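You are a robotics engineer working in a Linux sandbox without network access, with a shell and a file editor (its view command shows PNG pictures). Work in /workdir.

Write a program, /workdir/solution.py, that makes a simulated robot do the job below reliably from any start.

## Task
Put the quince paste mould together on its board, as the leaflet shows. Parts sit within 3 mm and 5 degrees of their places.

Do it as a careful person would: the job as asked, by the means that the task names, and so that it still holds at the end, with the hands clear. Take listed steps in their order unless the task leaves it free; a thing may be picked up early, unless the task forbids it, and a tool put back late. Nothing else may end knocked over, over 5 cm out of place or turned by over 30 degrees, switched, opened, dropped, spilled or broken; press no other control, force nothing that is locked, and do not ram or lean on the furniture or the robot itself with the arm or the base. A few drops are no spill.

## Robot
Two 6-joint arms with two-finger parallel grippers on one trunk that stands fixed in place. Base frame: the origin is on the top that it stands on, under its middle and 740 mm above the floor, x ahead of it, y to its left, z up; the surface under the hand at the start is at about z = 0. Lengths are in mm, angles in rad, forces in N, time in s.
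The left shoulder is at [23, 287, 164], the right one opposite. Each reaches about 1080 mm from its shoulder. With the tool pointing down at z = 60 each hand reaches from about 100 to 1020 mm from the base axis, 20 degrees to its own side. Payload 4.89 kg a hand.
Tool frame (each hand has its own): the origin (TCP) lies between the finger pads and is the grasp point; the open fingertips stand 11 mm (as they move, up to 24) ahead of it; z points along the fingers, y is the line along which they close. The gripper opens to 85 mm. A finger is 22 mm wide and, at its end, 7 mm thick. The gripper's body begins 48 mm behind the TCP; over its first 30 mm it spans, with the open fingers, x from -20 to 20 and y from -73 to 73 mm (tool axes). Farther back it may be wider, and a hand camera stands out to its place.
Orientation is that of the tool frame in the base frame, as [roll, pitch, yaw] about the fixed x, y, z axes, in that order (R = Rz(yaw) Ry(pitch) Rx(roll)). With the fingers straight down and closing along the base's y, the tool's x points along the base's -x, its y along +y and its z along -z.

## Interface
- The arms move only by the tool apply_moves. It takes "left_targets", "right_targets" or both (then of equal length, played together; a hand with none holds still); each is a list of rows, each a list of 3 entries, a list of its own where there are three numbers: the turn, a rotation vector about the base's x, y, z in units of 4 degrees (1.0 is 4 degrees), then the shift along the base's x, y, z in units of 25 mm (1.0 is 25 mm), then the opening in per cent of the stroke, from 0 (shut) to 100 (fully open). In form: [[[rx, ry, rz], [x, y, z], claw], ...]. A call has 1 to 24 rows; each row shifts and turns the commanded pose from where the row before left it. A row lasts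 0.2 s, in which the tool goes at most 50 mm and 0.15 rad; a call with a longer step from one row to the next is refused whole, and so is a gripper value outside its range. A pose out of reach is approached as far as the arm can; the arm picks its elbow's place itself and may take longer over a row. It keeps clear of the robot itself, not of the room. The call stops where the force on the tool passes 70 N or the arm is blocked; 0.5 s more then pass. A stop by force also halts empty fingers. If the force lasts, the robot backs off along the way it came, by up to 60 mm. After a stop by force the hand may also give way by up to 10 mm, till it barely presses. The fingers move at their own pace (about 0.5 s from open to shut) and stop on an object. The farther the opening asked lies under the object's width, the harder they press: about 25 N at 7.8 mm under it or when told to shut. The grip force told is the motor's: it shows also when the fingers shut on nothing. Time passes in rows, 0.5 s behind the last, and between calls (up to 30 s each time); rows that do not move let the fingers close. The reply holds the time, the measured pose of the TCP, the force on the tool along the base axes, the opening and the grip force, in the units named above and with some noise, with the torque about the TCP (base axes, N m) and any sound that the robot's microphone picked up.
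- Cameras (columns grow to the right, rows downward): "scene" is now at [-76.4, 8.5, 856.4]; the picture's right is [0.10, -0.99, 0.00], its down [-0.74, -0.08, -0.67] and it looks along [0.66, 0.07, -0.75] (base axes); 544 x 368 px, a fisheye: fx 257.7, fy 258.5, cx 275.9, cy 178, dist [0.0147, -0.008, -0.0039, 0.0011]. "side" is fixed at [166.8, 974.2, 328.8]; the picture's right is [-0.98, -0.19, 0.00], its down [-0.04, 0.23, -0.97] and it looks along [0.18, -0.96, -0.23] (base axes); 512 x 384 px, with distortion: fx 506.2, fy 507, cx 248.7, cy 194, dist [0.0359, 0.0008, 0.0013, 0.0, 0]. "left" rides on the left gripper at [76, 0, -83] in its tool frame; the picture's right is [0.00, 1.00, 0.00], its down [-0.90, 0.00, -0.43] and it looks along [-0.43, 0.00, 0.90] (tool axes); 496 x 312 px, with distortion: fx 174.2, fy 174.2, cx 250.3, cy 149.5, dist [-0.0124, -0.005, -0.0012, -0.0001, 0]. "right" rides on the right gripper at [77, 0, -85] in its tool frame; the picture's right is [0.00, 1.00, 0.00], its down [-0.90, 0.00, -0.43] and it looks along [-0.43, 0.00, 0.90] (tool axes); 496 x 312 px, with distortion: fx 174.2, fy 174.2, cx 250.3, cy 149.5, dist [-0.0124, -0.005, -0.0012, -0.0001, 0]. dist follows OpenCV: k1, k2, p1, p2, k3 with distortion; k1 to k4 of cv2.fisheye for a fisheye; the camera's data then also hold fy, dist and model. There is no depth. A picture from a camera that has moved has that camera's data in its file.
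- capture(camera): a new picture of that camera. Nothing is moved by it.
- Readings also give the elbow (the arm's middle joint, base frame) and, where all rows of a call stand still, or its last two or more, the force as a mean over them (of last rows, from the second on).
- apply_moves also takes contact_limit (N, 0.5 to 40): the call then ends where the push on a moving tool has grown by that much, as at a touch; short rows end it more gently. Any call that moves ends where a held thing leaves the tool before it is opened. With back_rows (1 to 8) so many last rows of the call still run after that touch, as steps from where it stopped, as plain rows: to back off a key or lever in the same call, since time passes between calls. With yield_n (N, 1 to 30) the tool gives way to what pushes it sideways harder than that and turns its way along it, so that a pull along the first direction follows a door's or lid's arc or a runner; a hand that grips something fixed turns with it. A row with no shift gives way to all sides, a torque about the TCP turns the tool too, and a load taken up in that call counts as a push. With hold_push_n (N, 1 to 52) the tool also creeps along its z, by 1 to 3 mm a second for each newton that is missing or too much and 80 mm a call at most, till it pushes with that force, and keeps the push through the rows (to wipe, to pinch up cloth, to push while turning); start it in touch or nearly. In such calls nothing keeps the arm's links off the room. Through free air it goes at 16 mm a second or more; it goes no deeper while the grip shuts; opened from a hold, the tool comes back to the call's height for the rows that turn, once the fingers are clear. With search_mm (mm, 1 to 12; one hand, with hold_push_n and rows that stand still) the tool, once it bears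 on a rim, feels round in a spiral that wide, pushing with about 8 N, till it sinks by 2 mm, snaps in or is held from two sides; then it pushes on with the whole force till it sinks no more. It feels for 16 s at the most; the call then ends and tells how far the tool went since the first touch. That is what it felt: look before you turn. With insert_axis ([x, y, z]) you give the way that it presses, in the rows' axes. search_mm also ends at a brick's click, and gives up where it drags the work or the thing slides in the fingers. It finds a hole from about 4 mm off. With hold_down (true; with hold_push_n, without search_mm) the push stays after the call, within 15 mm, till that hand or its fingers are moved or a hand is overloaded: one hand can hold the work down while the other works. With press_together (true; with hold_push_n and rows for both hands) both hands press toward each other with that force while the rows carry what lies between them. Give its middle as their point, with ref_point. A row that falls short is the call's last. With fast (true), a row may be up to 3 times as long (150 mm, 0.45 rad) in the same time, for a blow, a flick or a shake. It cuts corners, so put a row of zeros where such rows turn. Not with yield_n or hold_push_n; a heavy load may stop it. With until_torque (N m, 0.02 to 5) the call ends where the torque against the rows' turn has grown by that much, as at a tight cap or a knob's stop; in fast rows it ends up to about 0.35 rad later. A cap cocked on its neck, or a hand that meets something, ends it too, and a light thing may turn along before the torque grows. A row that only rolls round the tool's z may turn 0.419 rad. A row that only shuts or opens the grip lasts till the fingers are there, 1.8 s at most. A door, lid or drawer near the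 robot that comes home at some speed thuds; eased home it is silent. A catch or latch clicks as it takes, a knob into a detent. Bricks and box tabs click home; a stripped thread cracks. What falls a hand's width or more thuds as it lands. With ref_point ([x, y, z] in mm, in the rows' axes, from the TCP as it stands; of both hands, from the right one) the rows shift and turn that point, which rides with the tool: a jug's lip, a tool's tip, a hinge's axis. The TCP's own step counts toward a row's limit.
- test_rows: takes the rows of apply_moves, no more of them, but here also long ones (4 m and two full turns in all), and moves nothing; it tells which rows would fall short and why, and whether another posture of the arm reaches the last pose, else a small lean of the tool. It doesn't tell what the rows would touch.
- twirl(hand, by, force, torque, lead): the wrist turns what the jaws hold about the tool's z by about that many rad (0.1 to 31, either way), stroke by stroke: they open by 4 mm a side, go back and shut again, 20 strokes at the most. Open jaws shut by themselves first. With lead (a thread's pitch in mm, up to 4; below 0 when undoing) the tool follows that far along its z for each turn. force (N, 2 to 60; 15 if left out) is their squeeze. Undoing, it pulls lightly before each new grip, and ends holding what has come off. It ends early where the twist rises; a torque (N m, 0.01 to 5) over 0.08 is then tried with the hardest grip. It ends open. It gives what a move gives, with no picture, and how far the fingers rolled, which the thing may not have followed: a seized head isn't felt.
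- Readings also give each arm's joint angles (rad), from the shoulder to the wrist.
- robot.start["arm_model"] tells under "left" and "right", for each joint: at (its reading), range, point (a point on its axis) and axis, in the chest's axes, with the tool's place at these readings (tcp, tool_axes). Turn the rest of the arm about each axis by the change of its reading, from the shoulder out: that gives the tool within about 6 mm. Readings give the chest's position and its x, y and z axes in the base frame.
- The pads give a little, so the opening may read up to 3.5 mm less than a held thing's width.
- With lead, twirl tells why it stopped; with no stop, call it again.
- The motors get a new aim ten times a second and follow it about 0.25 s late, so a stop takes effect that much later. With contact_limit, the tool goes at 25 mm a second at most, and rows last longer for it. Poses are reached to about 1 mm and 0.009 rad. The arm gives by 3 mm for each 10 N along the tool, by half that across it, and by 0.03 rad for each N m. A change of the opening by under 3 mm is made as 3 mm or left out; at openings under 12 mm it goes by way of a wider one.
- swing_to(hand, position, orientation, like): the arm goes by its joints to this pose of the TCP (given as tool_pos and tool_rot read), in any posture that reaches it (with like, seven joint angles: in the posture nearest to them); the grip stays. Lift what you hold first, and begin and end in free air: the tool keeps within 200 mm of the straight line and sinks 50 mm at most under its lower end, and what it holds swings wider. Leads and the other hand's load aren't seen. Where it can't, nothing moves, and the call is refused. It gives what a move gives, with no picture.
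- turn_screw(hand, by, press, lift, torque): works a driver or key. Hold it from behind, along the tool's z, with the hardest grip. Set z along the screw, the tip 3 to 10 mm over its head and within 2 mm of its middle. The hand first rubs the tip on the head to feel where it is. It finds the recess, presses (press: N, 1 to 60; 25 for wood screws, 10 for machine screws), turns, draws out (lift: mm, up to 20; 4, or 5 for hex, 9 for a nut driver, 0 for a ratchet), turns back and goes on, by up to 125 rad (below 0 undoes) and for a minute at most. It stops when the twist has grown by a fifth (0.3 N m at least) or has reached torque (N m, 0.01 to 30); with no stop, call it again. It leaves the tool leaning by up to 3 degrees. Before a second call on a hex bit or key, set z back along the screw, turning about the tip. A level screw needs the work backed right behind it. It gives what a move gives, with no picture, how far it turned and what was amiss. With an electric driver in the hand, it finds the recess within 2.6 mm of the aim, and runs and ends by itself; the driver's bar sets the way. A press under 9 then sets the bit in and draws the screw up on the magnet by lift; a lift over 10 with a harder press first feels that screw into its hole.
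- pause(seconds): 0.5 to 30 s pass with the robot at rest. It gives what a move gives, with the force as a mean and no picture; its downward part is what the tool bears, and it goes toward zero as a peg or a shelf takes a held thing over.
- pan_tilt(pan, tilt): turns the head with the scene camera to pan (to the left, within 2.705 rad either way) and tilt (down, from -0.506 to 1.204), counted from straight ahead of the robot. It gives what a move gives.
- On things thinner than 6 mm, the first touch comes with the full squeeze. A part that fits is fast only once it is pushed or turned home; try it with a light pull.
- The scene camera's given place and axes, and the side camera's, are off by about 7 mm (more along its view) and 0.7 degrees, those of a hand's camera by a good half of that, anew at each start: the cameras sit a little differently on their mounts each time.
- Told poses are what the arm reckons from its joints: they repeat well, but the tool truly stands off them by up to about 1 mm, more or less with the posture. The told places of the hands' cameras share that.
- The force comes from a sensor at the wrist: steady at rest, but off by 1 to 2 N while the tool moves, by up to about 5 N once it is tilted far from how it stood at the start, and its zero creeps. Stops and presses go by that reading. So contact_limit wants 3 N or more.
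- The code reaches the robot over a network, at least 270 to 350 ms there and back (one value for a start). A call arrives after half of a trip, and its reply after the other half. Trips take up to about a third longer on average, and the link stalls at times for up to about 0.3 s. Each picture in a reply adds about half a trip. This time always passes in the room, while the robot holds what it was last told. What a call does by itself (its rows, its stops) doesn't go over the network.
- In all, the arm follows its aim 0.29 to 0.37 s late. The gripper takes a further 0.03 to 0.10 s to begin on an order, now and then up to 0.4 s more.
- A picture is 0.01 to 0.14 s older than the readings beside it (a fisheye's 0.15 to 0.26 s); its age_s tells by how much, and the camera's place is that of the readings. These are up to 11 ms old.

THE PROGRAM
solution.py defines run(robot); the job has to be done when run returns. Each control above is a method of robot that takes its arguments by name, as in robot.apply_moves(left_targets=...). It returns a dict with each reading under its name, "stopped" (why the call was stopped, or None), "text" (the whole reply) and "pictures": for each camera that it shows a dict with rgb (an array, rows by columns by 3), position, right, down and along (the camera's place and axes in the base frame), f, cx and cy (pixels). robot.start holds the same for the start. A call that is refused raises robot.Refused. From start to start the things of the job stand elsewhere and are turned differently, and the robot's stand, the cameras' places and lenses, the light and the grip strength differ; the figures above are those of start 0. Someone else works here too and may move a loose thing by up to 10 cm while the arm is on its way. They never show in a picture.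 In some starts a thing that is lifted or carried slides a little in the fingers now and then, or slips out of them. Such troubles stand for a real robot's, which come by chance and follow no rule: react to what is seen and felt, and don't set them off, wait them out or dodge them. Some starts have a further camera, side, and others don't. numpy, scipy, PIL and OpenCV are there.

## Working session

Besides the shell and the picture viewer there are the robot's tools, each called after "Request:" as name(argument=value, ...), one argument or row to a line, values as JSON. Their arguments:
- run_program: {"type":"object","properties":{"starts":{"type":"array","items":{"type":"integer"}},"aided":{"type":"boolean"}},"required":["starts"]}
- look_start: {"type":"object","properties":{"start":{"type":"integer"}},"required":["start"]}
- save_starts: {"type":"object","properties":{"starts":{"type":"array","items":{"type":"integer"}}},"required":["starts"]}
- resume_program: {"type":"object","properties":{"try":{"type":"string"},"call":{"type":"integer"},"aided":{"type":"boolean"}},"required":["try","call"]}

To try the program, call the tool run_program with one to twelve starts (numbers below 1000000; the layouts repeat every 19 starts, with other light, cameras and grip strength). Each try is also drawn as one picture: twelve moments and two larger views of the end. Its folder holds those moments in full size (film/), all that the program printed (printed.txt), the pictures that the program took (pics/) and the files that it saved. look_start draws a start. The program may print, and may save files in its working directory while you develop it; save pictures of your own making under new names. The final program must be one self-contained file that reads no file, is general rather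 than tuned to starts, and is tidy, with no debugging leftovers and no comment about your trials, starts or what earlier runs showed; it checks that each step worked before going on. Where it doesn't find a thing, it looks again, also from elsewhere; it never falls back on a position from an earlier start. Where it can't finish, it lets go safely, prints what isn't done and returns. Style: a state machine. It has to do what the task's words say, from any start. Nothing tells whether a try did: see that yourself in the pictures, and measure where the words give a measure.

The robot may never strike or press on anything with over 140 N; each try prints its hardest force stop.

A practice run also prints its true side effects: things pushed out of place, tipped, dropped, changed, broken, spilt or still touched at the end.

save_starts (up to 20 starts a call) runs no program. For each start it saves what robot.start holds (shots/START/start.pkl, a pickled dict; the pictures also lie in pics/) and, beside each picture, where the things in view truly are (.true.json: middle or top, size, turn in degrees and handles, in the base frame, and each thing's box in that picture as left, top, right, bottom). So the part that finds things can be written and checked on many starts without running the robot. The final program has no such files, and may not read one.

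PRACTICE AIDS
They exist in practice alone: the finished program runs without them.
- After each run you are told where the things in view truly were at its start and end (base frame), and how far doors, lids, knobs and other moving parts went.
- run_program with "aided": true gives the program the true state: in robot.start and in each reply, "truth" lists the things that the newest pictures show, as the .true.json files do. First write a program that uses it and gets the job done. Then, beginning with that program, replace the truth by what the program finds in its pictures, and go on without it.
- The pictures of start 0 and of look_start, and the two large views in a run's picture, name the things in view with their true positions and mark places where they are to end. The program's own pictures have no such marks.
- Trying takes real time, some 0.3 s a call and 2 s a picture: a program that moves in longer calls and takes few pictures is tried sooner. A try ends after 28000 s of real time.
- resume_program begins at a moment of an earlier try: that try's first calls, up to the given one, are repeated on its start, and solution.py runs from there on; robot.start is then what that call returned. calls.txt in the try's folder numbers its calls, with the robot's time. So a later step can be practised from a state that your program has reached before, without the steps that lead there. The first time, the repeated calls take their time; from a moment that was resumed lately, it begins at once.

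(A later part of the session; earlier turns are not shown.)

Request:
run_program(
  starts=[52,53,54,55],
  aided=true,
)

```text
start 52: the program ran to its end; ended at 1660 s after 1135 calls; force stops 0; side effects: none; picture: runs/021_start52/film.png
truly, at the start (base frame, mm): mould side middle [382.0, 316.0, 47.0], turned -83.0 degrees; mould side middle [319.0, 308.0, 47.0], turned 97.0 degrees; cross wall middle [235.0, -203.0, 43.0], turned 34.0 degrees; cross wall middle [262.0, -245.0, 43.0], turned 34.0 degrees; cross wall middle [290.0, -287.0, 43.0], turned 34.0 degrees; dark tie bar middle [433.0, -97.0, 21.0], turned 62.0 degrees; dark tie bar middle [445.0, -294.0, 21.0], turned 132.0 degrees; mould lid middle [535.0, 305.0, 19.0], turned -108.0 degrees; leaflet middle [634.0, -50.0, 133.0], turned -90.0 degrees; mould board middle [310.0, 0.0, 17.0], turned -90.0 degrees; long rack middle [350.0, 312.0, 13.0], turned -83.0 degrees
truly, at the end (base frame, mm): mould side middle [354.0, 1.0, 55.0], turned -90.0 degrees; mould side middle [271.0, 1.0, 55.0], turned 90.0 degrees; cross wall middle [312.0, 1.0, 59.0], turned 0.0 degrees; cross wall middle [318.0, 65.0, 101.0], turned -23.0 degrees; cross wall middle [291.0, -287.0, 43.0], turned 34.0 degrees; dark tie bar middle [463.0, -108.0, 7.0], turned 72.0 degrees; dark tie bar middle [445.0, -294.0, 21.0], turned 132.0 degrees; mould lid middle [535.0, 305.0, 19.0], turned -108.0 degrees
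INSERT: the left hand has lost its part
INSERT: the right hand has lost its part
INSERT: the left hand has lost its part
INSPECT: no hand can take the wall
INSPECT: no hand can take the wall
INSPECT: no hand can take the wall
INSPECT: no hand can take the wall
INSPECT: no hand can take the wall
INSPECT: no hand can take the wall
INSPECT: no hand can take the wall
INSPECT: no hand can take the wall
INSPECT: no hand can take the wall
INSPECT: no hand can take the wall
INSPECT: no hand can take the wall
INSPECT: no hand can take the wall
Not in place: wall, wall, bar, bar, lid

start 53: the program ran to its end; ended at 931 s after 593 calls; force stops 0; side effects: none; picture: runs/021_start53/film.png
truly, at the start (base frame, mm): mould side middle [333.0, 368.0, 47.0], turned -119.0 degrees; mould side middle [277.0, 400.0, 47.0], turned 61.0 degrees; cross wall middle [178.0, -206.0, 43.0], turned 36.0 degrees; cross wall middle [208.0, -247.0, 43.0], turned 36.0 degrees; cross wall middle [238.0, -287.0, 43.0], turned 36.0 degrees; dark tie bar middle [568.0, -295.0, 21.0], turned 34.0 degrees; dark tie bar middle [471.0, -243.0, 21.0], turned -74.0 degrees; mould lid middle [522.0, 378.0, 19.0], turned 38.0 degrees; leaflet middle [650.0, -7.0, 133.0], turned -97.0 degrees; mould board middle [360.0, 50.0, 17.0], turned -90.0 degrees; long rack middle [305.0, 384.0, 13.0], turned -119.0 degrees
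truly, at the end (base frame, mm): mould side middle [319.0, 50.0, 55.0], turned 90.0 degrees; mould side middle [402.0, 50.0, 55.0], turned -90.0 degrees; cross wall middle [360.0, 51.0, 59.0], turned 0.0 degrees; cross wall middle [360.0, 131.0, 59.0], turned 0.0 degrees; cross wall middle [361.0, -30.0, 59.0], turned -180.0 degrees; dark tie bar middle [360.0, 163.0, 87.0], turned 0.0 degrees; dark tie bar middle [361.0, -62.0, 87.0], turned -180.0 degrees; mould lid middle [360.0, 50.0, 103.0], turned -90.0 degrees
INSERT: the left hand has lost its part
INSERT: the right hand has lost its part
INSERT: the right hand has lost its part
INSERT: the left hand has lost its part
The mould is together.

start 54: the program ran to its end; ended at 1401 s after 945 calls; force stops 0; side effects: none; picture: runs/021_start54/film.png
truly, at the start (base frame, mm): mould side middle [344.0, 350.0, 47.0], turned -100.0 degrees; mould side middle [281.0, 360.0, 47.0], turned 80.0 degrees; cross wall middle [179.0, -226.0, 43.0], turned 11.0 degrees; cross wall middle [189.0, -275.0, 43.0], turned 11.0 degrees; cross wall middle [199.0, -325.0, 43.0], turned 11.0 degrees; dark tie bar middle [430.0, -107.0, 21.0], turned 73.0 degrees; dark tie bar middle [372.0, -249.0, 21.0], turned -137.0 degrees; mould lid middle [501.0, 356.0, 19.0], turned 151.0 degrees; leaflet middle [618.0, -37.0, 133.0], turned -89.0 degrees; mould board middle [310.0, 0.0, 17.0], turned -90.0 degrees
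truly, at the end (base frame, mm): mould side middle [265.0, 1.0, 55.0], turned 89.0 degrees; mould side middle [350.0, 0.0, 55.0], turned -91.0 degrees; cross wall middle [309.0, 0.0, 59.0], turned 0.0 degrees; cross wall middle [308.0, -80.0, 59.0], turned 0.0 degrees; cross wall middle [310.0, 81.0, 59.0], turned 180.0 degrees; dark tie bar middle [310.0, -112.0, 93.0], turned 179.0 degrees; dark tie bar middle [372.0, -249.0, 21.0], turned -137.0 degrees; mould lid middle [501.0, 356.0, 19.0], turned 151.0 degrees
INSERT: the left hand has lost its part
INSERT: the right hand has lost its part
INSERT: the right hand has lost its part
INSERT: the right hand has lost its part
CHOOSE: no hand can take the bar
CHOOSE: no hand can take the bar
CHOOSE: no hand can take the bar
CHOOSE: no hand can take the bar
CHOOSE: no hand can take the bar
CHOOSE: no hand can take the bar
CHOOSE: no hand can take the bar
CHOOSE: no hand can take the bar
CHOOSE: no hand can take the bar
CHOOSE: no hand can take the bar
CHOOSE: no hand can take the bar
Not in place: bar, bar, lid

start 55: the program ran to its end; ended at 958 s after 607 calls; force stops 0; side effects: none; picture: runs/021_start55/film.png
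truly, at the start (base frame, mm): mould side middle [379.0, 385.0, 47.0], turned -109.0 degrees; mould side middle [319.0, 405.0, 47.0], turned 71.0 degrees; cross wall middle [217.0, -149.0, 43.0], turned -2.0 degrees; cross wall middle [215.0, -199.0, 43.0], turned -2.0 degrees; cross wall middle [213.0, -249.0, 43.0], turned -2.0 degrees; dark tie bar middle [389.0, -132.0, 21.0], turned 178.0 degrees; dark tie bar middle [342.0, -310.0, 21.0], turned -66.0 degrees; mould lid middle [547.0, 402.0, 19.0], turned 3.0 degrees; leaflet middle [658.0, -23.0, 133.0], turned -84.0 degrees; mould board middle [360.0, 50.0, 17.0], turned -90.0 degrees
truly, at the end (base frame, mm): mould side middle [319.0, 50.0, 55.0], turned 90.0 degrees; mould side middle [402.0, 50.0, 55.0], turned -90.0 degrees; cross wall middle [361.0, 50.0, 59.0], turned 0.0 degrees; cross wall middle [361.0, 130.0, 59.0], turned 0.0 degrees; cross wall middle [361.0, -31.0, 59.0], turned 0.0 degrees; dark tie bar middle [360.0, 162.0, 87.0], turned -180.0 degrees; dark tie bar middle [361.0, -62.0, 87.0], turned 0.0 degrees; mould lid middle [361.0, 49.0, 103.0], turned 90.0 degrees
INSERT: the left hand has lost its part
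INSERT: the left hand fell short
BACK_OFF: the left hand has lost its part
INSERT: the right hand has lost its part
INSERT: the right hand has lost its part
PICK: the lid is not where it was
The mould is together.
```

```bash
cd /workdir; for r in runs/021*; do echo $r; grep -E "HITCH|DROP|HAND_OVER|top False|n=4 " $r/log.txt | cut -c1-190 | head -40; done
```

```text
runs/021_start52
210   DROP wall 14 21 [299.4 -63.9 166.5]
211 HITCH Slipped('the left hand has lost its part') ['insert:1137', 'travel:1460', 'go:755', 'play:750', '_s2:1590', 'send:736', 'check_hold:729']
232   wall n=4 v=5 c=0.59 e=0.94 m=2372 x=405 at [ 406.9 -227.5   40.8] d [  0.3  -0.1   0.2  -0.4   0.2 179.9] err [0.9 0.5 0.8] tilt 90
255   plan right 9.8 top False w 8.0 [ 33.4   0.   30.5  -0.  -90.   -0. ] tilt 0 lean 0
307   plan left 11.3 top False w 8.0 [ 33.4   0.   30.5  -0.  -90.   -0. ] tilt 0 lean 0
322   plan left 10.8 top False w 8.0 [ 33.4   0.   30.5  -0.  -90.   -0. ] tilt 0 lean 0
339 HAND_OVER
428   DROP wall 6 17 [ 315.  -161.7  166.4]
430 HITCH Slipped('the right hand has lost its part') ['insert:1137', 'travel:1460', 'go:755', 'play:750', '_s2:1590', 'send:736', 'check_hold:729']
461   wall n=4 v=5 c=0.89 e=0.90 m=8295 x=661 at [ 397.4 -156.5   21.5] d [ 0.5  0.4  0.5 -0.1 -1.   1. ] err [-0.6  0.5  0.5] tilt 126
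567   DROP wall 18 21 [342.3  58.1 181. ]
568 HITCH Slipped('the left hand has lost its part') ['insert:1137', 'travel:1460', 'go:755', 'play:750', '_s2:1590', 'send:736', 'check_hold:729']
591   wall n=4 v=5 c=0.82 e=0.92 m=4716 x=713 at [318.   64.6 101.8] d [ -0.    0.   61.   -0.1 179.9  -0.1] err [ 0.  -0.4  0.8] tilt 131
621   plan right 11.2 top False w 8.0 [ 33.4   0.   30.5  -0.  -90.   -0. ] tilt 41 lean 0
651 HITCH Hitch('no hand can take the wall') ['inspect:1087', '_b:1571', 'best_plan:1410']
689   wall n=4 v=5 c=0.84 e=0.88 m=4096 x=681 at [318.1  65.6 101.1] d [  0.   -0.1   0.1  -0.3   0.3 179.9] err [0.1 0.6 0.1] tilt 131
719   plan left 11.5 top False w 8.0 [  0.    0.    6.6   0.    0.  180. ] tilt 49 lean 0
745 HITCH Hitch('no hand can take the wall') ['inspect:1087', '_b:1571', 'best_plan:1410']
773   wall n=4 v=5 c=0.82 e=0.90 m=4686 x=711 at [318.   64.6 101.8] d [   0.2   -0.    61.1   -0.1 -179.5   -0. ] err [-0.  -0.4  0.8] tilt 131
802   plan right 12.7 top False w 8.0 [  33.4    0.    30.5  127.3    0.  -127.3] tilt 41 lean 0
833 HITCH Hitch('no hand can take the wall') ['inspect:1087', '_b:1571', 'best_plan:1410']
867   wall n=4 v=5 c=0.85 e=0.85 m=3986 x=676 at [318.2  65.4 101. ] d [  -0.4    0.1   -0.1   -1.     0.1 -180. ] err [ 0.2  0.4 -0. ] tilt 131
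896   plan left 13.0 top False w 8.0 [0.  0.  6.6 0.  0.  0. ] tilt 49 lean 0
923 HITCH Hitch('no hand can take the wall') ['inspect:1087', '_b:1571', 'best_plan:1410']
950   wall n=4 v=5 c=0.83 e=0.91 m=4701 x=712 at [318.   64.5 101.4] d [ 0.1 -0.  -0.  -0.1 -0.2  0. ] err [ 0.  -0.5  0.4] tilt 131
981   plan right 14.2 top False w 8.0 [-33.4   0.   30.5 127.3   0.  127.3] tilt 41 lean 0
1012 HITCH Hitch('no hand can take the wall') ['inspect:1087', '_b:1571', 'best_plan:1410']
1054   wall n=4 v=5 c=0.85 e=0.86 m=4029 x=678 at [318.   65.5 100.9] d [ 0.1 -0.1 -0.  -0.2 -0.3  0. ] err [-0.   0.5 -0.1] tilt 131
1083   plan left 15.1 top False w 8.0 [ 12.    0.    6.6   0.    0.  180. ] tilt 49 lean 0
1110 HITCH Hitch('no hand can take the wall') ['inspect:1087', '_b:1571', 'best_plan:1410']
1137   wall n=4 v=5 c=0.81 e=0.91 m=4654 x=712 at [318.1  64.5 101.7] d [ 0.1 -0.  -0.1 -0.  -0.4  0. ] err [ 0.1 -0.5  0.7] tilt 131
1167   plan right 15.7 top False w 8.0 [-33.4   0.   30.5   0.   90.    0. ] tilt 41 lean 0
1198 HITCH Hitch('no hand can take the wall') ['inspect:1087', '_b:1571', 'best_plan:1410']
1239   wall n=4 v=5 c=0.83 e=0.89 m=4126 x=687 at [318.1  65.5 101.5] d [ -0.2  -0.1  61.   -0.  179.7   0.2] err [0.1 0.5 0.5] tilt 131
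1268   plan left 16.6 top False w 8.0 [-12.    0.    6.6   0.    0.    0. ] tilt 49 lean 0
1295 HITCH Hitch('no hand can take the wall') ['inspect:1087', '_b:1571', 'best_plan:1410']
1322   wall n=4 v=5 c=0.81 e=0.90 m=4604 x=711 at [317.9  64.6 101.5] d [ -0.3   0.1  60.9 179.9   0.1   0.8] err [-0.1 -0.4  0.5] tilt 131
1352   plan right 17.8 top False w 8.0 [-33.4   0.   18.5 127.3   0.  127.3] tilt 41 lean 0
1382 HITCH Hitch('no hand can take the wall') ['inspect:1087', '_b:1571', 'best_plan:1410']
1420   wall n=4 v=5 c=0.83 e=0.88 m=4032 x=678 at [318.   65.4 100.8] d [  -0.1   -0.1   61.1   -0.1 -180.    -0.2] err [ 0.   0.4 -0.2] tilt 131
runs/021_start53
92   DROP side 1 19 [344.8 345.3 130.2]
94 HITCH Slipped('the left hand has lost its part') ['insert:1137', 'travel:1460', 'go:755', 'play:750', '_s2:1590', 'send:736', 'check_hold:729']
129   side n=4 v=5 c=0.93 e=0.90 m=36607 x=2262 at [378.3 329.4  27.3] d [  -0.1    3.3    0.    -0.     5.5 -179.8] err [-0.7  0.4 -0.7] tilt 96
129   plan left 9.7 top False w 70.0 [  0.  -12.2  35.  -90.   -0.   -0. ] tilt 5 lean 0
193   plan left 9.7 top False w 70.0 [  0.  -12.2  35.  -90.   -0.   -0. ] tilt 5 lean 0
207   plan left 9.8 top False w 70.0 [  0.  -12.2  35.  -90.   -0.   -0. ] tilt 5 lean 0
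221 HAND_OVER
451   DROP wall 3 15 [ 269.  -265.8  166. ]
452 HITCH Slipped('the right hand has lost its part') ['insert:1137', 'travel:1460', 'go:755', 'play:750', '_s2:1590', 'send:736', 'check_hold:729']
482   wall n=4 v=5 c=0.54 e=0.89 m=1510 x=407 at [ 243.7 -278.    42.5] d [  -0.3    0.7    0.1   -0.2    1.5 -180. ] err [-0.3 -1.  -0.5] tilt 9
529   DROP wall 9 22 [ 313.1 -204.6  166.5]
530 HITCH Slipped('the right hand has lost its part') ['insert:1137', 'travel:1460', 'go:755', 'play:750', '_s2:1590', 'send:736', 'check_hold:729']
551   wall n=4 v=5 c=0.84 e=0.95 m=8687 x=692 at [ 350.7 -285.4    4.4] d [   0.1    0.5   61.    -1.  -179.8    0.8] err [ 0.7 -0.4  0.4] tilt 90
551   plan right 12.8 top False w 80.0 [  0.   10.8  30.5  69.3  69.3 -69.3] tilt 2 lean 0
578   plan right 12.8 top False w 80.0 [  0.   10.8  30.5  69.3  69.3 -69.3] tilt 1 lean 0
598 HAND_OVER
686   DROP bar 3 18 [ 473.6 -183.3  155.7]
687 HITCH Slipped('the left hand has lost its part') ['insert:1137', 'travel:1460', 'go:755', 'play:750', '_s2:1590', 'send:736', 'check_hold:729']
708   bar n=4 v=5 c=0.84 e=0.96 m=12439 x=1051 at [ 448.8 -214.7    6.5] d [-0.  -0.5  0.  -1.1  0.1  0.4] err [-1.2  0.3 -0.5] tilt 90
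781   plan right 11.1 top False w 42.0 [  25.    17.5   21.     0.   127.3 -127.3] tilt 5 lean 0
793   plan right 11.1 top False w 42.0 [  25.    17.5   21.     0.   127.3 -127.3] tilt 5 lean 0
808 HAND_OVER
runs/021_start54
97   DROP side 20 23 [372.7  69.2 173.1]
98 HITCH Slipped('the left hand has lost its part') ['insert:1137', 'travel:1460', 'go:755', 'play:750', '_s2:1590', 'send:736', 'check_hold:729']
119   side n=4 v=5 c=0.93 e=0.93 m=29370 x=2023 at [444.2 131.7   5.9] d [  0.6   2.9  -0.3  -0.2  -3.9 179.5] err [-0.8  0.7 -0.1] tilt 90
119   plan left 9.0 top False w 70.0 [  0.  -12.2  35.    0.  127.3 127.3] tilt 0 lean 0
181   plan left 9.0 top False w 70.0 [  0.  -12.2  35.    0.  127.3 127.3] tilt 0 lean 0
193   plan left 9.0 top False w 70.0 [  0.  -12.2  35.    0.  127.3 127.3] tilt 0 lean 0
207 HAND_OVER
301   DROP side 12 23 [327.3 181.3 172.5]
303 HITCH Slipped('the right hand has lost its part') ['insert:1137', 'travel:1460', 'go:755', 'play:750', '_s2:1590', 'send:736', 'check_hold:729']
324   side n=4 v=5 c=0.73 e=0.93 m=16174 x=1811 at [326.9 197.9  35.1] d [-0.  0. -0.  0.  0. -0.] err [-0.1 -0.1  0.1] tilt 0
370   DROP side 16 17 [268.5  -0.6 172.3]
371 HITCH Slipped('the right hand has lost its part') ['insert:1137', 'travel:1460', 'go:755', 'play:750', '_s2:1590', 'send:736', 'check_hold:729']
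397   side n=4 v=5 c=0.83 e=0.86 m=18326 x=1704 at [276.   13.5  69.1] d [ 0.1  0.   0.5  0.1 -0.2 -0. ] err [-0.  -0.5  0.1] tilt 0
439   DROP side 0 2 [272.1   6.6 162.9]
441 HITCH Slipped('the right hand has lost its part') ['insert:1137', 'travel:1460', 'go:755', 'play:750', '_s2:1590', 'send:736', 'check_hold:729']
466   side n=4 v=5 c=0.83 e=0.86 m=18420 x=1698 at [275.9  13.   68.6] d [-0.  -0.   0.8  0.1  0.1  0. ] err [-0.1 -1.  -0.4] tilt 0
790   bar n=4 v=5 c=0.70 e=0.94 m=11118 x=863 at [ 309.  -111.    92.6] d [  -0.3   -0.     0.2   -1.     0.  -179.9] err [-1.   1.  -0.4] tilt 7
817 HITCH Hitch('no hand can take the bar') ['choose:1065', '_b:1571', 'best_plan:1410']
845   bar n=4 v=5 c=0.63 e=0.94 m=10206 x=867 at [ 309.  -111.3   93. ] d [-0.   0.  -0.1  0.1  0.1 -0. ] err [-1.   0.7  0. ] tilt 7
875 HITCH Hitch('no hand can take the bar') ['choose:1065', '_b:1571', 'best_plan:1410']
903   bar n=4 v=5 c=0.63 e=0.94 m=10411 x=920 at [ 309.1 -111.1   92.7] d [  -0.     0.    -0.1   -0.1    0.  -180. ] err [-0.9  0.9 -0.3] tilt 7
933 HITCH Hitch('no hand can take the bar') ['choose:1065', '_b:1571', 'best_plan:1410']
961   bar n=4 v=5 c=0.63 e=0.94 m=10261 x=892 at [ 309.1 -111.1   92.9] d [-0.   0.  -0.1  0.   0.  -0. ] err [-0.9  0.9 -0.1] tilt 7
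992 HITCH Hitch('no hand can take the bar') ['choose:1065', '_b:1571', 'best_plan:1410']
1019   bar n=4 v=5 c=0.63 e=0.94 m=10379 x=924 at [ 309.2 -111.2   93. ] d [  -0.     0.    -0.    -0.1    0.  -180. ] err [-0.8  0.8  0. ] tilt 7
1050 HITCH Hitch('no hand can take the bar') ['choose:1065', '_b:1571', 'best_plan:1410']
1078   bar n=4 v=5 c=0.63 e=0.94 m=10293 x=895 at [ 309.  -111.2   92.9] d [-0.   0.  -0.1  0.1 -0.  -0. ] err [-1.   0.8 -0.1] tilt 7
1108 HITCH Hitch('no hand can take the bar') ['choose:1065', '_b:1571', 'best_plan:1410']
1136   bar n=4 v=5 c=0.63 e=0.94 m=10353 x=918 at [ 309.1 -111.3   92.6] d [ 0.   0.  -0.1  0.  -0.  -0. ] err [-0.9  0.7 -0.4] tilt 7
1166 HITCH Hitch('no hand can take the bar') ['choose:1065', '_b:1571', 'best_plan:1410']
1193   bar n=4 v=5 c=0.64 e=0.95 m=10490 x=923 at [ 309.  -111.2   92.8] d [-0.1  0.  -0.1  0.1  0.1 -0. ] err [-1.   0.8 -0.2] tilt 7
1224 HITCH Hitch('no hand can take the bar') ['choose:1065', '_b:1571', 'best_plan:1410']
1251   bar n=4 v=5 c=0.63 e=0.95 m=10399 x=892 at [ 309.1 -111.1   92.9] d [   0.    -0.    -0.1    0.1   -0.  -180. ] err [-0.9  0.9 -0.1] tilt 7
1282 HITCH Hitch('no hand can take the bar') ['choose:1065', '_b:1571', 'best_plan:1410']
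1309   bar n=4 v=5 c=0.63 e=0.94 m=10270 x=896 at [ 309.  -111.2   92.9] d [  0.1   0.    0.   -0.4  -0.1 180. ] err [-1.   0.8 -0.1] tilt 7
1339 HITCH Hitch('no hand can take the bar') ['choose:1065', '_b:1571', 'best_plan:1410']
1366   bar n=4 v=5 c=0.64 e=0.96 m=10450 x=891 at [ 309.2 -111.2   92.5] d [ -0.   -0.    0.1  -0.    0.1 180. ] err [-0.8  0.8 -0.5] tilt 7
1397 HITCH Hitch('no hand can take the bar') ['choose:1065', '_b:1571', 'best_plan:1410']
runs/021_start55
198   DROP wall 1 11 [ 217.2 -150.1  166.7]
200 HITCH Slipped('the left hand has lost its part') ['insert:1137', 'travel:1460', 'go:755', 'play:750', '_s2:1590', 'send:736', 'check_hold:729']
222   wall n=4 v=5 c=0.51 e=0.89 m=1340 x=351 at [ 218.8 -150.1   41.9] d [-0.4  0.2 -0.2  0.2  0.2  0. ] err [ 0.8 -0.1 -1.1] tilt 1
263   DROP wall 7 11 [327.8 -19.7 166. ]
264 HITCH Hitch('the left hand fell short') ['insert:1137', 'travel:1460', 'go:761']
265 HITCH Slipped('the left hand has lost its part') ['back_off:1183', 'put_down:1501', 'lift:1474', 'feel:765', 'play:750', '_s2:1591', 'send:736', 'check_hold:729']
288   wall n=4 v=5 c=0.91 e=0.88 m=10596 x=652 at [250.9 -94.5  19.2] d [ 0.   0.3 -0.2 -1.4 -0.3 -0.6] err [-0.1 -0.5  1.2] tilt 98
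288   plan left 15.3 top False w 80.0 [  0.   10.8  18.5  69.3  69.3 -69.3] tilt 21 lean 0
367   plan left 15.3 top False w 80.0 [  0.   10.8  18.5  69.3  69.3 -69.3] tilt 21 lean 0
381   plan left 15.2 top False w 80.0 [  0.   10.8  18.5  69.3  69.3 -69.3] tilt 20 lean 0
404 HAND_OVER
497   DROP wall 1 16 [ 215.5 -201.5  166.7]
498 HITCH Slipped('the right hand has lost its part') ['insert:1137', 'travel:1460', 'go:755', 'play:750', '_s2:1590', 'send:736', 'check_hold:729']
521   wall n=4 v=5 c=0.65 e=0.83 m=1894 x=414 at [ 241.5 -197.8   42. ] d [  0.1   0.   61.  180.   -0.2  -0.1] err [-0.5  0.2 -1. ] tilt 9
611   DROP wall 5 13 [ 293.6 -190.5  166.1]
612 HITCH Slipped('the right hand has lost its part') ['insert:1137', 'travel:1460', 'go:755', 'play:750', '_s2:1590', 'send:736', 'check_hold:729']
634   wall n=4 v=5 c=0.91 e=0.89 m=7532 x=652 at [ 271.9 -176.    21.5] d [  -0.9   -3.8    0.7   -1.1   -0.6 -176.3] err [-1.1 -0.  -0.5] tilt 81
634   plan right 13.0 top False w 61.0 [ 31.3  19.3  30.5  89.  -15.7 -15.7] tilt 11 lean 0
662   plan right 13.0 top False w 61.0 [ 31.3  19.3  30.5  89.  -15.7 -15.7] tilt 10 lean 0
681 HAND_OVER
866 HITCH Hitch('the lid is not where it was') ['pick:1099']
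898   lid n=4 v=5 c=0.92 e=0.92 m=32747 x=1500 at [625.7 382.8  19.8] d [ 333.5 -265.   -83.2    0.4    0.2   92.9] err [ 0.7 -1.2  0.8] tilt 0
898   lid n=4 v=5 c=0.92 e=0.92 m=32765 x=1500 at [625.7 382.8  19.9] d [ 0.   0.   0.   0.1 -0.  -0. ] err [ 0.7 -1.2  0.9] tilt 0
```

```bash
cd /workdir/dev; wc -l *.py; cat build.sh; ls ../runs | tail -20
```

```text
    27 a2_parts.py
   164 a6_job.py
    20 caps.py
    56 d7_dev.py
    18 d8_drop.py
     6 ed.py
    23 fake.py
    13 ins.py
    33 m0_head.py
    53 m1_geom.py
   152 m2_parts.py
   387 m3_vision.py
   164 m4_arm.py
   168 m5_plan.py
   566 m6_job.py
    19 meas.py
    16 mont.py
    13 mounts.py
    55 shapefit.py
     7 t1.py
    21 t10.py
    11 t11.py
    23 t12.py
     9 t13.py
    16 t14.py
    43 t15.py
     7 t16.py
     5 t17.py
     3 t18.py
    15 t19.py
    17 t2.py
     8 t20.py
     3 t21.py
    20 t3.py
     8 t4.py
    21 t5.py
    34 t6.py
    28 t7.py
    21 t8.py
    12 t9.py
    45 vt.py
  2330 total
#!/bin/bash
cd /workdir/dev; cat m0_head.py m1_geom.py m2_parts.py m3_vision.py m4_arm.py m5_plan.py m6_job.py "$@" > ../solution.py; python3 -c "import ast;ast.parse(open('/workdir/solution.py').read())"; wc -l ../solution.py
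019_start41
019_start42
019_start43
019_start44
019_start45
019_start46
019_start47
019_start48
019_start49
019_start51
020_start41
020_start42
020_start43
020_start44
020_start49
020_start51
021_start52
021_start53
021_start54
021_start55
```

```bash
cd /workdir/dev; cat m0_head.py m1_geom.py m2_parts.py
```

```text
"""Puts the quince paste mould together: two sides, three walls, two tie bars and the lid.

The head camera finds the things; the hand cameras measure them by fitting their shapes to the
pictures. A state machine takes the parts to the board one by one and checks each in its place.
Lengths are in mm, angles in rad, forces in N; poses are 4 x 4 matrices in the base frame.
"""
import contextlib
import enum
import functools
import itertools
from dataclasses import dataclass
from typing import NamedTuple

import cv2
import numpy as np
from scipy.spatial import cKDTree
from scipy.spatial.transform import Rotation


class Hitch(Exception):
    """A step did not go as planned."""


class NoWay(Hitch):
    """A hand cannot get to where it is wanted; nothing has moved."""


class Stuck(Hitch):
    """The part does not come up."""


class Slipped(Hitch):
    """The part has left the fingers."""


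# ---------------------------------------------------------------- geometry

def wrap(angle):
    return (angle + np.pi) % (2 * np.pi) - np.pi


def turn(vector):
    return Rotation.from_rotvec(vector).as_matrix()


def turn_of(matrix):
    return Rotation.from_matrix(matrix).as_rotvec()


def frame(position=(0, 0, 0), rotation=None):
    pose = np.eye(4)
    pose[:3, 3] = position
    if rotation is not None:
        pose[:3, :3] = rotation
    return pose


def upright(x, y, z, yaw):
    return frame((x, y, z), turn([0, 0, yaw]))


def yaw_of(pose):
    return np.arctan2(pose[1, 0], pose[0, 0])


def apply(pose, points):
    return points @ pose[:3, :3].T + pose[:3, 3]


def raised(pose, by):
    return frame((0, 0, by)) @ pose


def at_height(pose, z):
    return raised(pose, z - pose[2, 3])


def gap_between(a, b):
    """Distance and angle from one pose to another."""
    return (np.linalg.norm(a[:3, 3] - b[:3, 3]),
            np.linalg.norm(turn_of(a[:3, :3].T @ b[:3, :3])))


inverse = np.linalg.inv
HALF_TURN = upright(0, 0, 0, np.pi)
FINGERS_DOWN = frame(rotation=np.diag([-1.0, 1.0, -1.0]))


# ---------------------------------------------------------------- the kit

TABLE, PALE, RED, DARK, PAPER, OTHER = range(6)


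def block(material, x, y, z, rounding=1.0):
    """A box as a row: low corner, high corner, rounding of the edges along x, y and z, material.
    A single number stands for a span centred on zero."""
    spans = [(-span / 2, span / 2) if np.isscalar(span) else span for span in (x, y, z)]
    return np.r_[np.min(spans, axis=1), np.max(spans, axis=1), np.ones(3) * rounding, material]


def pair(middle, width):
    return [(sign * middle - width / 2, sign * middle + width / 2) for sign in (1, -1)]


class Shape:
    """A union of rounded boxes, with sample points on its edges and cells on its faces."""

    def __init__(self, boxes):
        self.boxes = np.array(boxes)
        self.low, self.high = self.boxes[:, :3], self.boxes[:, 3:6]
        self.middle = (self.low.min(0) + self.high.max(0)) / 2
        self.size = self.high.max(0) - self.low.min(0)
        self.corners = self.middle + self.size * list(itertools.product((-0.5, 0.5), repeat=3))
        self.edges = self.sample_edges()
        self.cells, self.normals, self.areas, self.materials = self.sample_faces()
        self.centres = self.cells.mean(1)

    def distance(self, points):
        beyond = np.maximum(self.low - points[..., None, :], points[..., None, :] - self.high)
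        return (np.linalg.norm(np.maximum(beyond, 0), axis=-1) + np.minimum(beyond.max(-1), 0)).min(-1)

    def sample_edges(self):
        """Rows of: point, direction, the normals of both faces, rounding, length, material."""
        axes, rows = np.eye(3), []
        for box, k, i, j in itertools.product(self.boxes, range(3), (1, -1), (1, -1)):
            middle, half = (box[:3] + box[3:6]) / 2, (box[3:6] - box[:3]) / 2
            along, a, b = axes[k], i * axes[k - 2], j * axes[k - 1]
            spacing = np.clip(half[k] / 4, 1.5, 6)
            count = int((2 * half[k] - 1.5) / spacing)
            steps = (np.arange(count) - (count - 1) / 2) * spacing
            points = middle + (a + b) * half + steps[:, None] * along
            free = np.min([self.distance(points + 0.2 * way) for way in (a + b, a - b, b - a)], axis=0) > 0
            rows += [[*point, *along, *a, *b, box[6 + k], spacing, box[9]] for point in points[free]]
        return np.array(rows)

    def sample_faces(self, count=260):
        """The cells' corners, normals, areas and materials."""
        axes, rows = np.eye(3), []
        spacing = np.sqrt(2 * self.size @ np.roll(self.size, 1) / count)
        for box, k, sign in itertools.product(self.boxes, range(3), (1, -1)):
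            middle, size, normal = (box[:3] + box[3:6]) / 2, box[3:6] - box[:3], sign * axes[k]
            counts = np.where(axes[k], 1, np.maximum(np.round(size / spacing), 1)).astype(int)
            grid = np.array(list(itertools.product(*[(np.arange(n) + 0.5) / n - 0.5 for n in counts])))
            points = middle + (grid + normal / 2) * size
            a, b = axes[[k - 1, k - 2]] * size / counts / 2
            rows += [(point + [a + b, a - b, -a - b, b - a], normal, 4 * a.sum() * b.sum(), int(box[9]))
                     for point in points[self.distance(points + 0.2 * normal) > 0]]
        return map(np.array, zip(*rows))

    def blocks(self, points, eye):
        """Which of the points the shape hides from the eye."""
        ray = eye - points
        ray = np.where(np.abs(ray) < 1e-9, 1e-9, ray)[:, None]
        a, b = (self.low - points[:, None]) / ray, (self.high - points[:, None]) / ray
        enter, leave = np.minimum(a, b).max(-1), np.maximum(a, b).min(-1)
        return ((enter < leave) & (leave > 0) & (enter < 1)).any(-1)


# Each origin lies under the middle, x runs along the length, z is up. A side's grooves face -y.
BOXES = dict(
    board=[block(PALE, 300, 136, (0, 20), 6), block(PALE, 260.5, 67.6, (20, 28), 0.3),
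           *[block(PALE, 260.5, y, (20, 34), (2.8, 0, 0)) for y in pair(55.75, 16.2)],
           *[block(PALE, x, 128, (20, 34), (0, 2.8, 0)) for x in pair(137.95, 15.4)]],
    side=[block(RED, 260, 12, (0, 8), 0), block(RED, 209.4, (-1.1, 6), (8, 70), (0, 1.2, 0)),
          *[block(RED, x, (-6, -1.1), (8, 70), (0, 2.7, 0.6)) for x in pair(40, 71.4) + pair(94.5, 20.4)],
          *[block(RED, x, 12, (8, 58), 0) for x in pair(112, 14.6)],
          *[block(RED, x, 12, (8, 70), (0, 1.2, 0)) for x in pair(124.65, 10.7)]],
    wall=[block(PALE, 80, 8, (0, 61), (2.2, 2.2, 1))],
    bar=[block(DARK, 127.6, 13.8, (12, 42), 0.6),
         *[block(DARK, x, 13.8, (0, 12), 0.6) for x in [69] + pair(55.9, 15.8)]],
    lid=[block(PALE, 175.8, 94.8, (6, 14), 0.4), block(RED, 56, 16, (14, 38), 1.5),
         *[block(PALE, x, 69, (0, 6)) for x in pair(40, 69)]],
    long_rack=[block(PALE, 200, 104, (0, 12)),
               *[block(PALE, 200, y, (12, 26)) for y in [50] + pair(45.5, 13)]],
    short_rack=[block(PALE, 70, 140, (0, 12)),
                *[block(PALE, 70, y, (12, 26)) for y in pair(25, 40) + pair(62.5, 15)]],
    leaflet=[block(PAPER, 420, 4, (0, 297))])
LEAFLET_LEAN = frame((0, 0, 4), turn([np.radians(-30), 0, 0]))
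LEAFLET_PROP = 150


class Seat(NamedTuple):
    """Where a part stands in a rack or in the mould."""
    kind: str
    x: float
    y: float
    z: float
    quarter_turns: int = 0

    @property
    def pose(self):
        return upright(self.x, self.y, self.z, self.quarter_turns * np.pi / 2)


RACK_SEATS = dict(long_rack=(Seat('side', 0, 32, 12), Seat('side', 0, -32, 12, 2)),
                  short_rack=tuple(Seat('wall', 0, y, 12) for y in (-50, 0, 50)))
STEPS = (Seat('side', 0, 41.5, 20), Seat('side', 0, -41.5, 20, 2),
         *[Seat('wall', x, 0, 28, 1) for x in (0, 80, -80)],
         *[Seat('bar', x, 0, 66, 1) for x in (112, -112)],
         Seat('lid', 0, 0, 84))
SEATS = dict(RACK_SEATS, board=STEPS)
PARTS = {seat.kind for seat in STEPS}


@functools.lru_cache(maxsize=None)
def shape_of(kind, load=()):
    boxes = list(BOXES[kind])
    for seat in load:
        for box in BOXES[seat.kind]:
            ends = apply(seat.pose, box[:6].reshape(2, 3))
            boxes.append(block(box[9], *ends.T, np.abs(seat.pose[:3, :3]) @ box[6:9]))
    return Shape(boxes)


@dataclass(eq=False)
class Thing:
    """Something on the table, with the seats in it that are taken."""
    kind: str
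    pose: np.ndarray
    load: tuple = ()

    @property
    def shape(self):
        return shape_of(self.kind, self.load)

    @property
    def middle(self):
        return apply(self.pose, self.shape.middle)

    def distance(self, points):
        """How far the points are from the thing; exact only near it."""
        local = apply(inverse(self.pose), points)
        if self.kind == 'leaflet':
            local[..., 1] -= np.clip(local[..., 1], 0, LEAFLET_PROP)
        distance = (np.abs(local - self.shape.middle) - self.shape.size / 2).max(-1)
        near = distance < 25
        distance[near] = self.shape.distance(local[near])
        return distance
```

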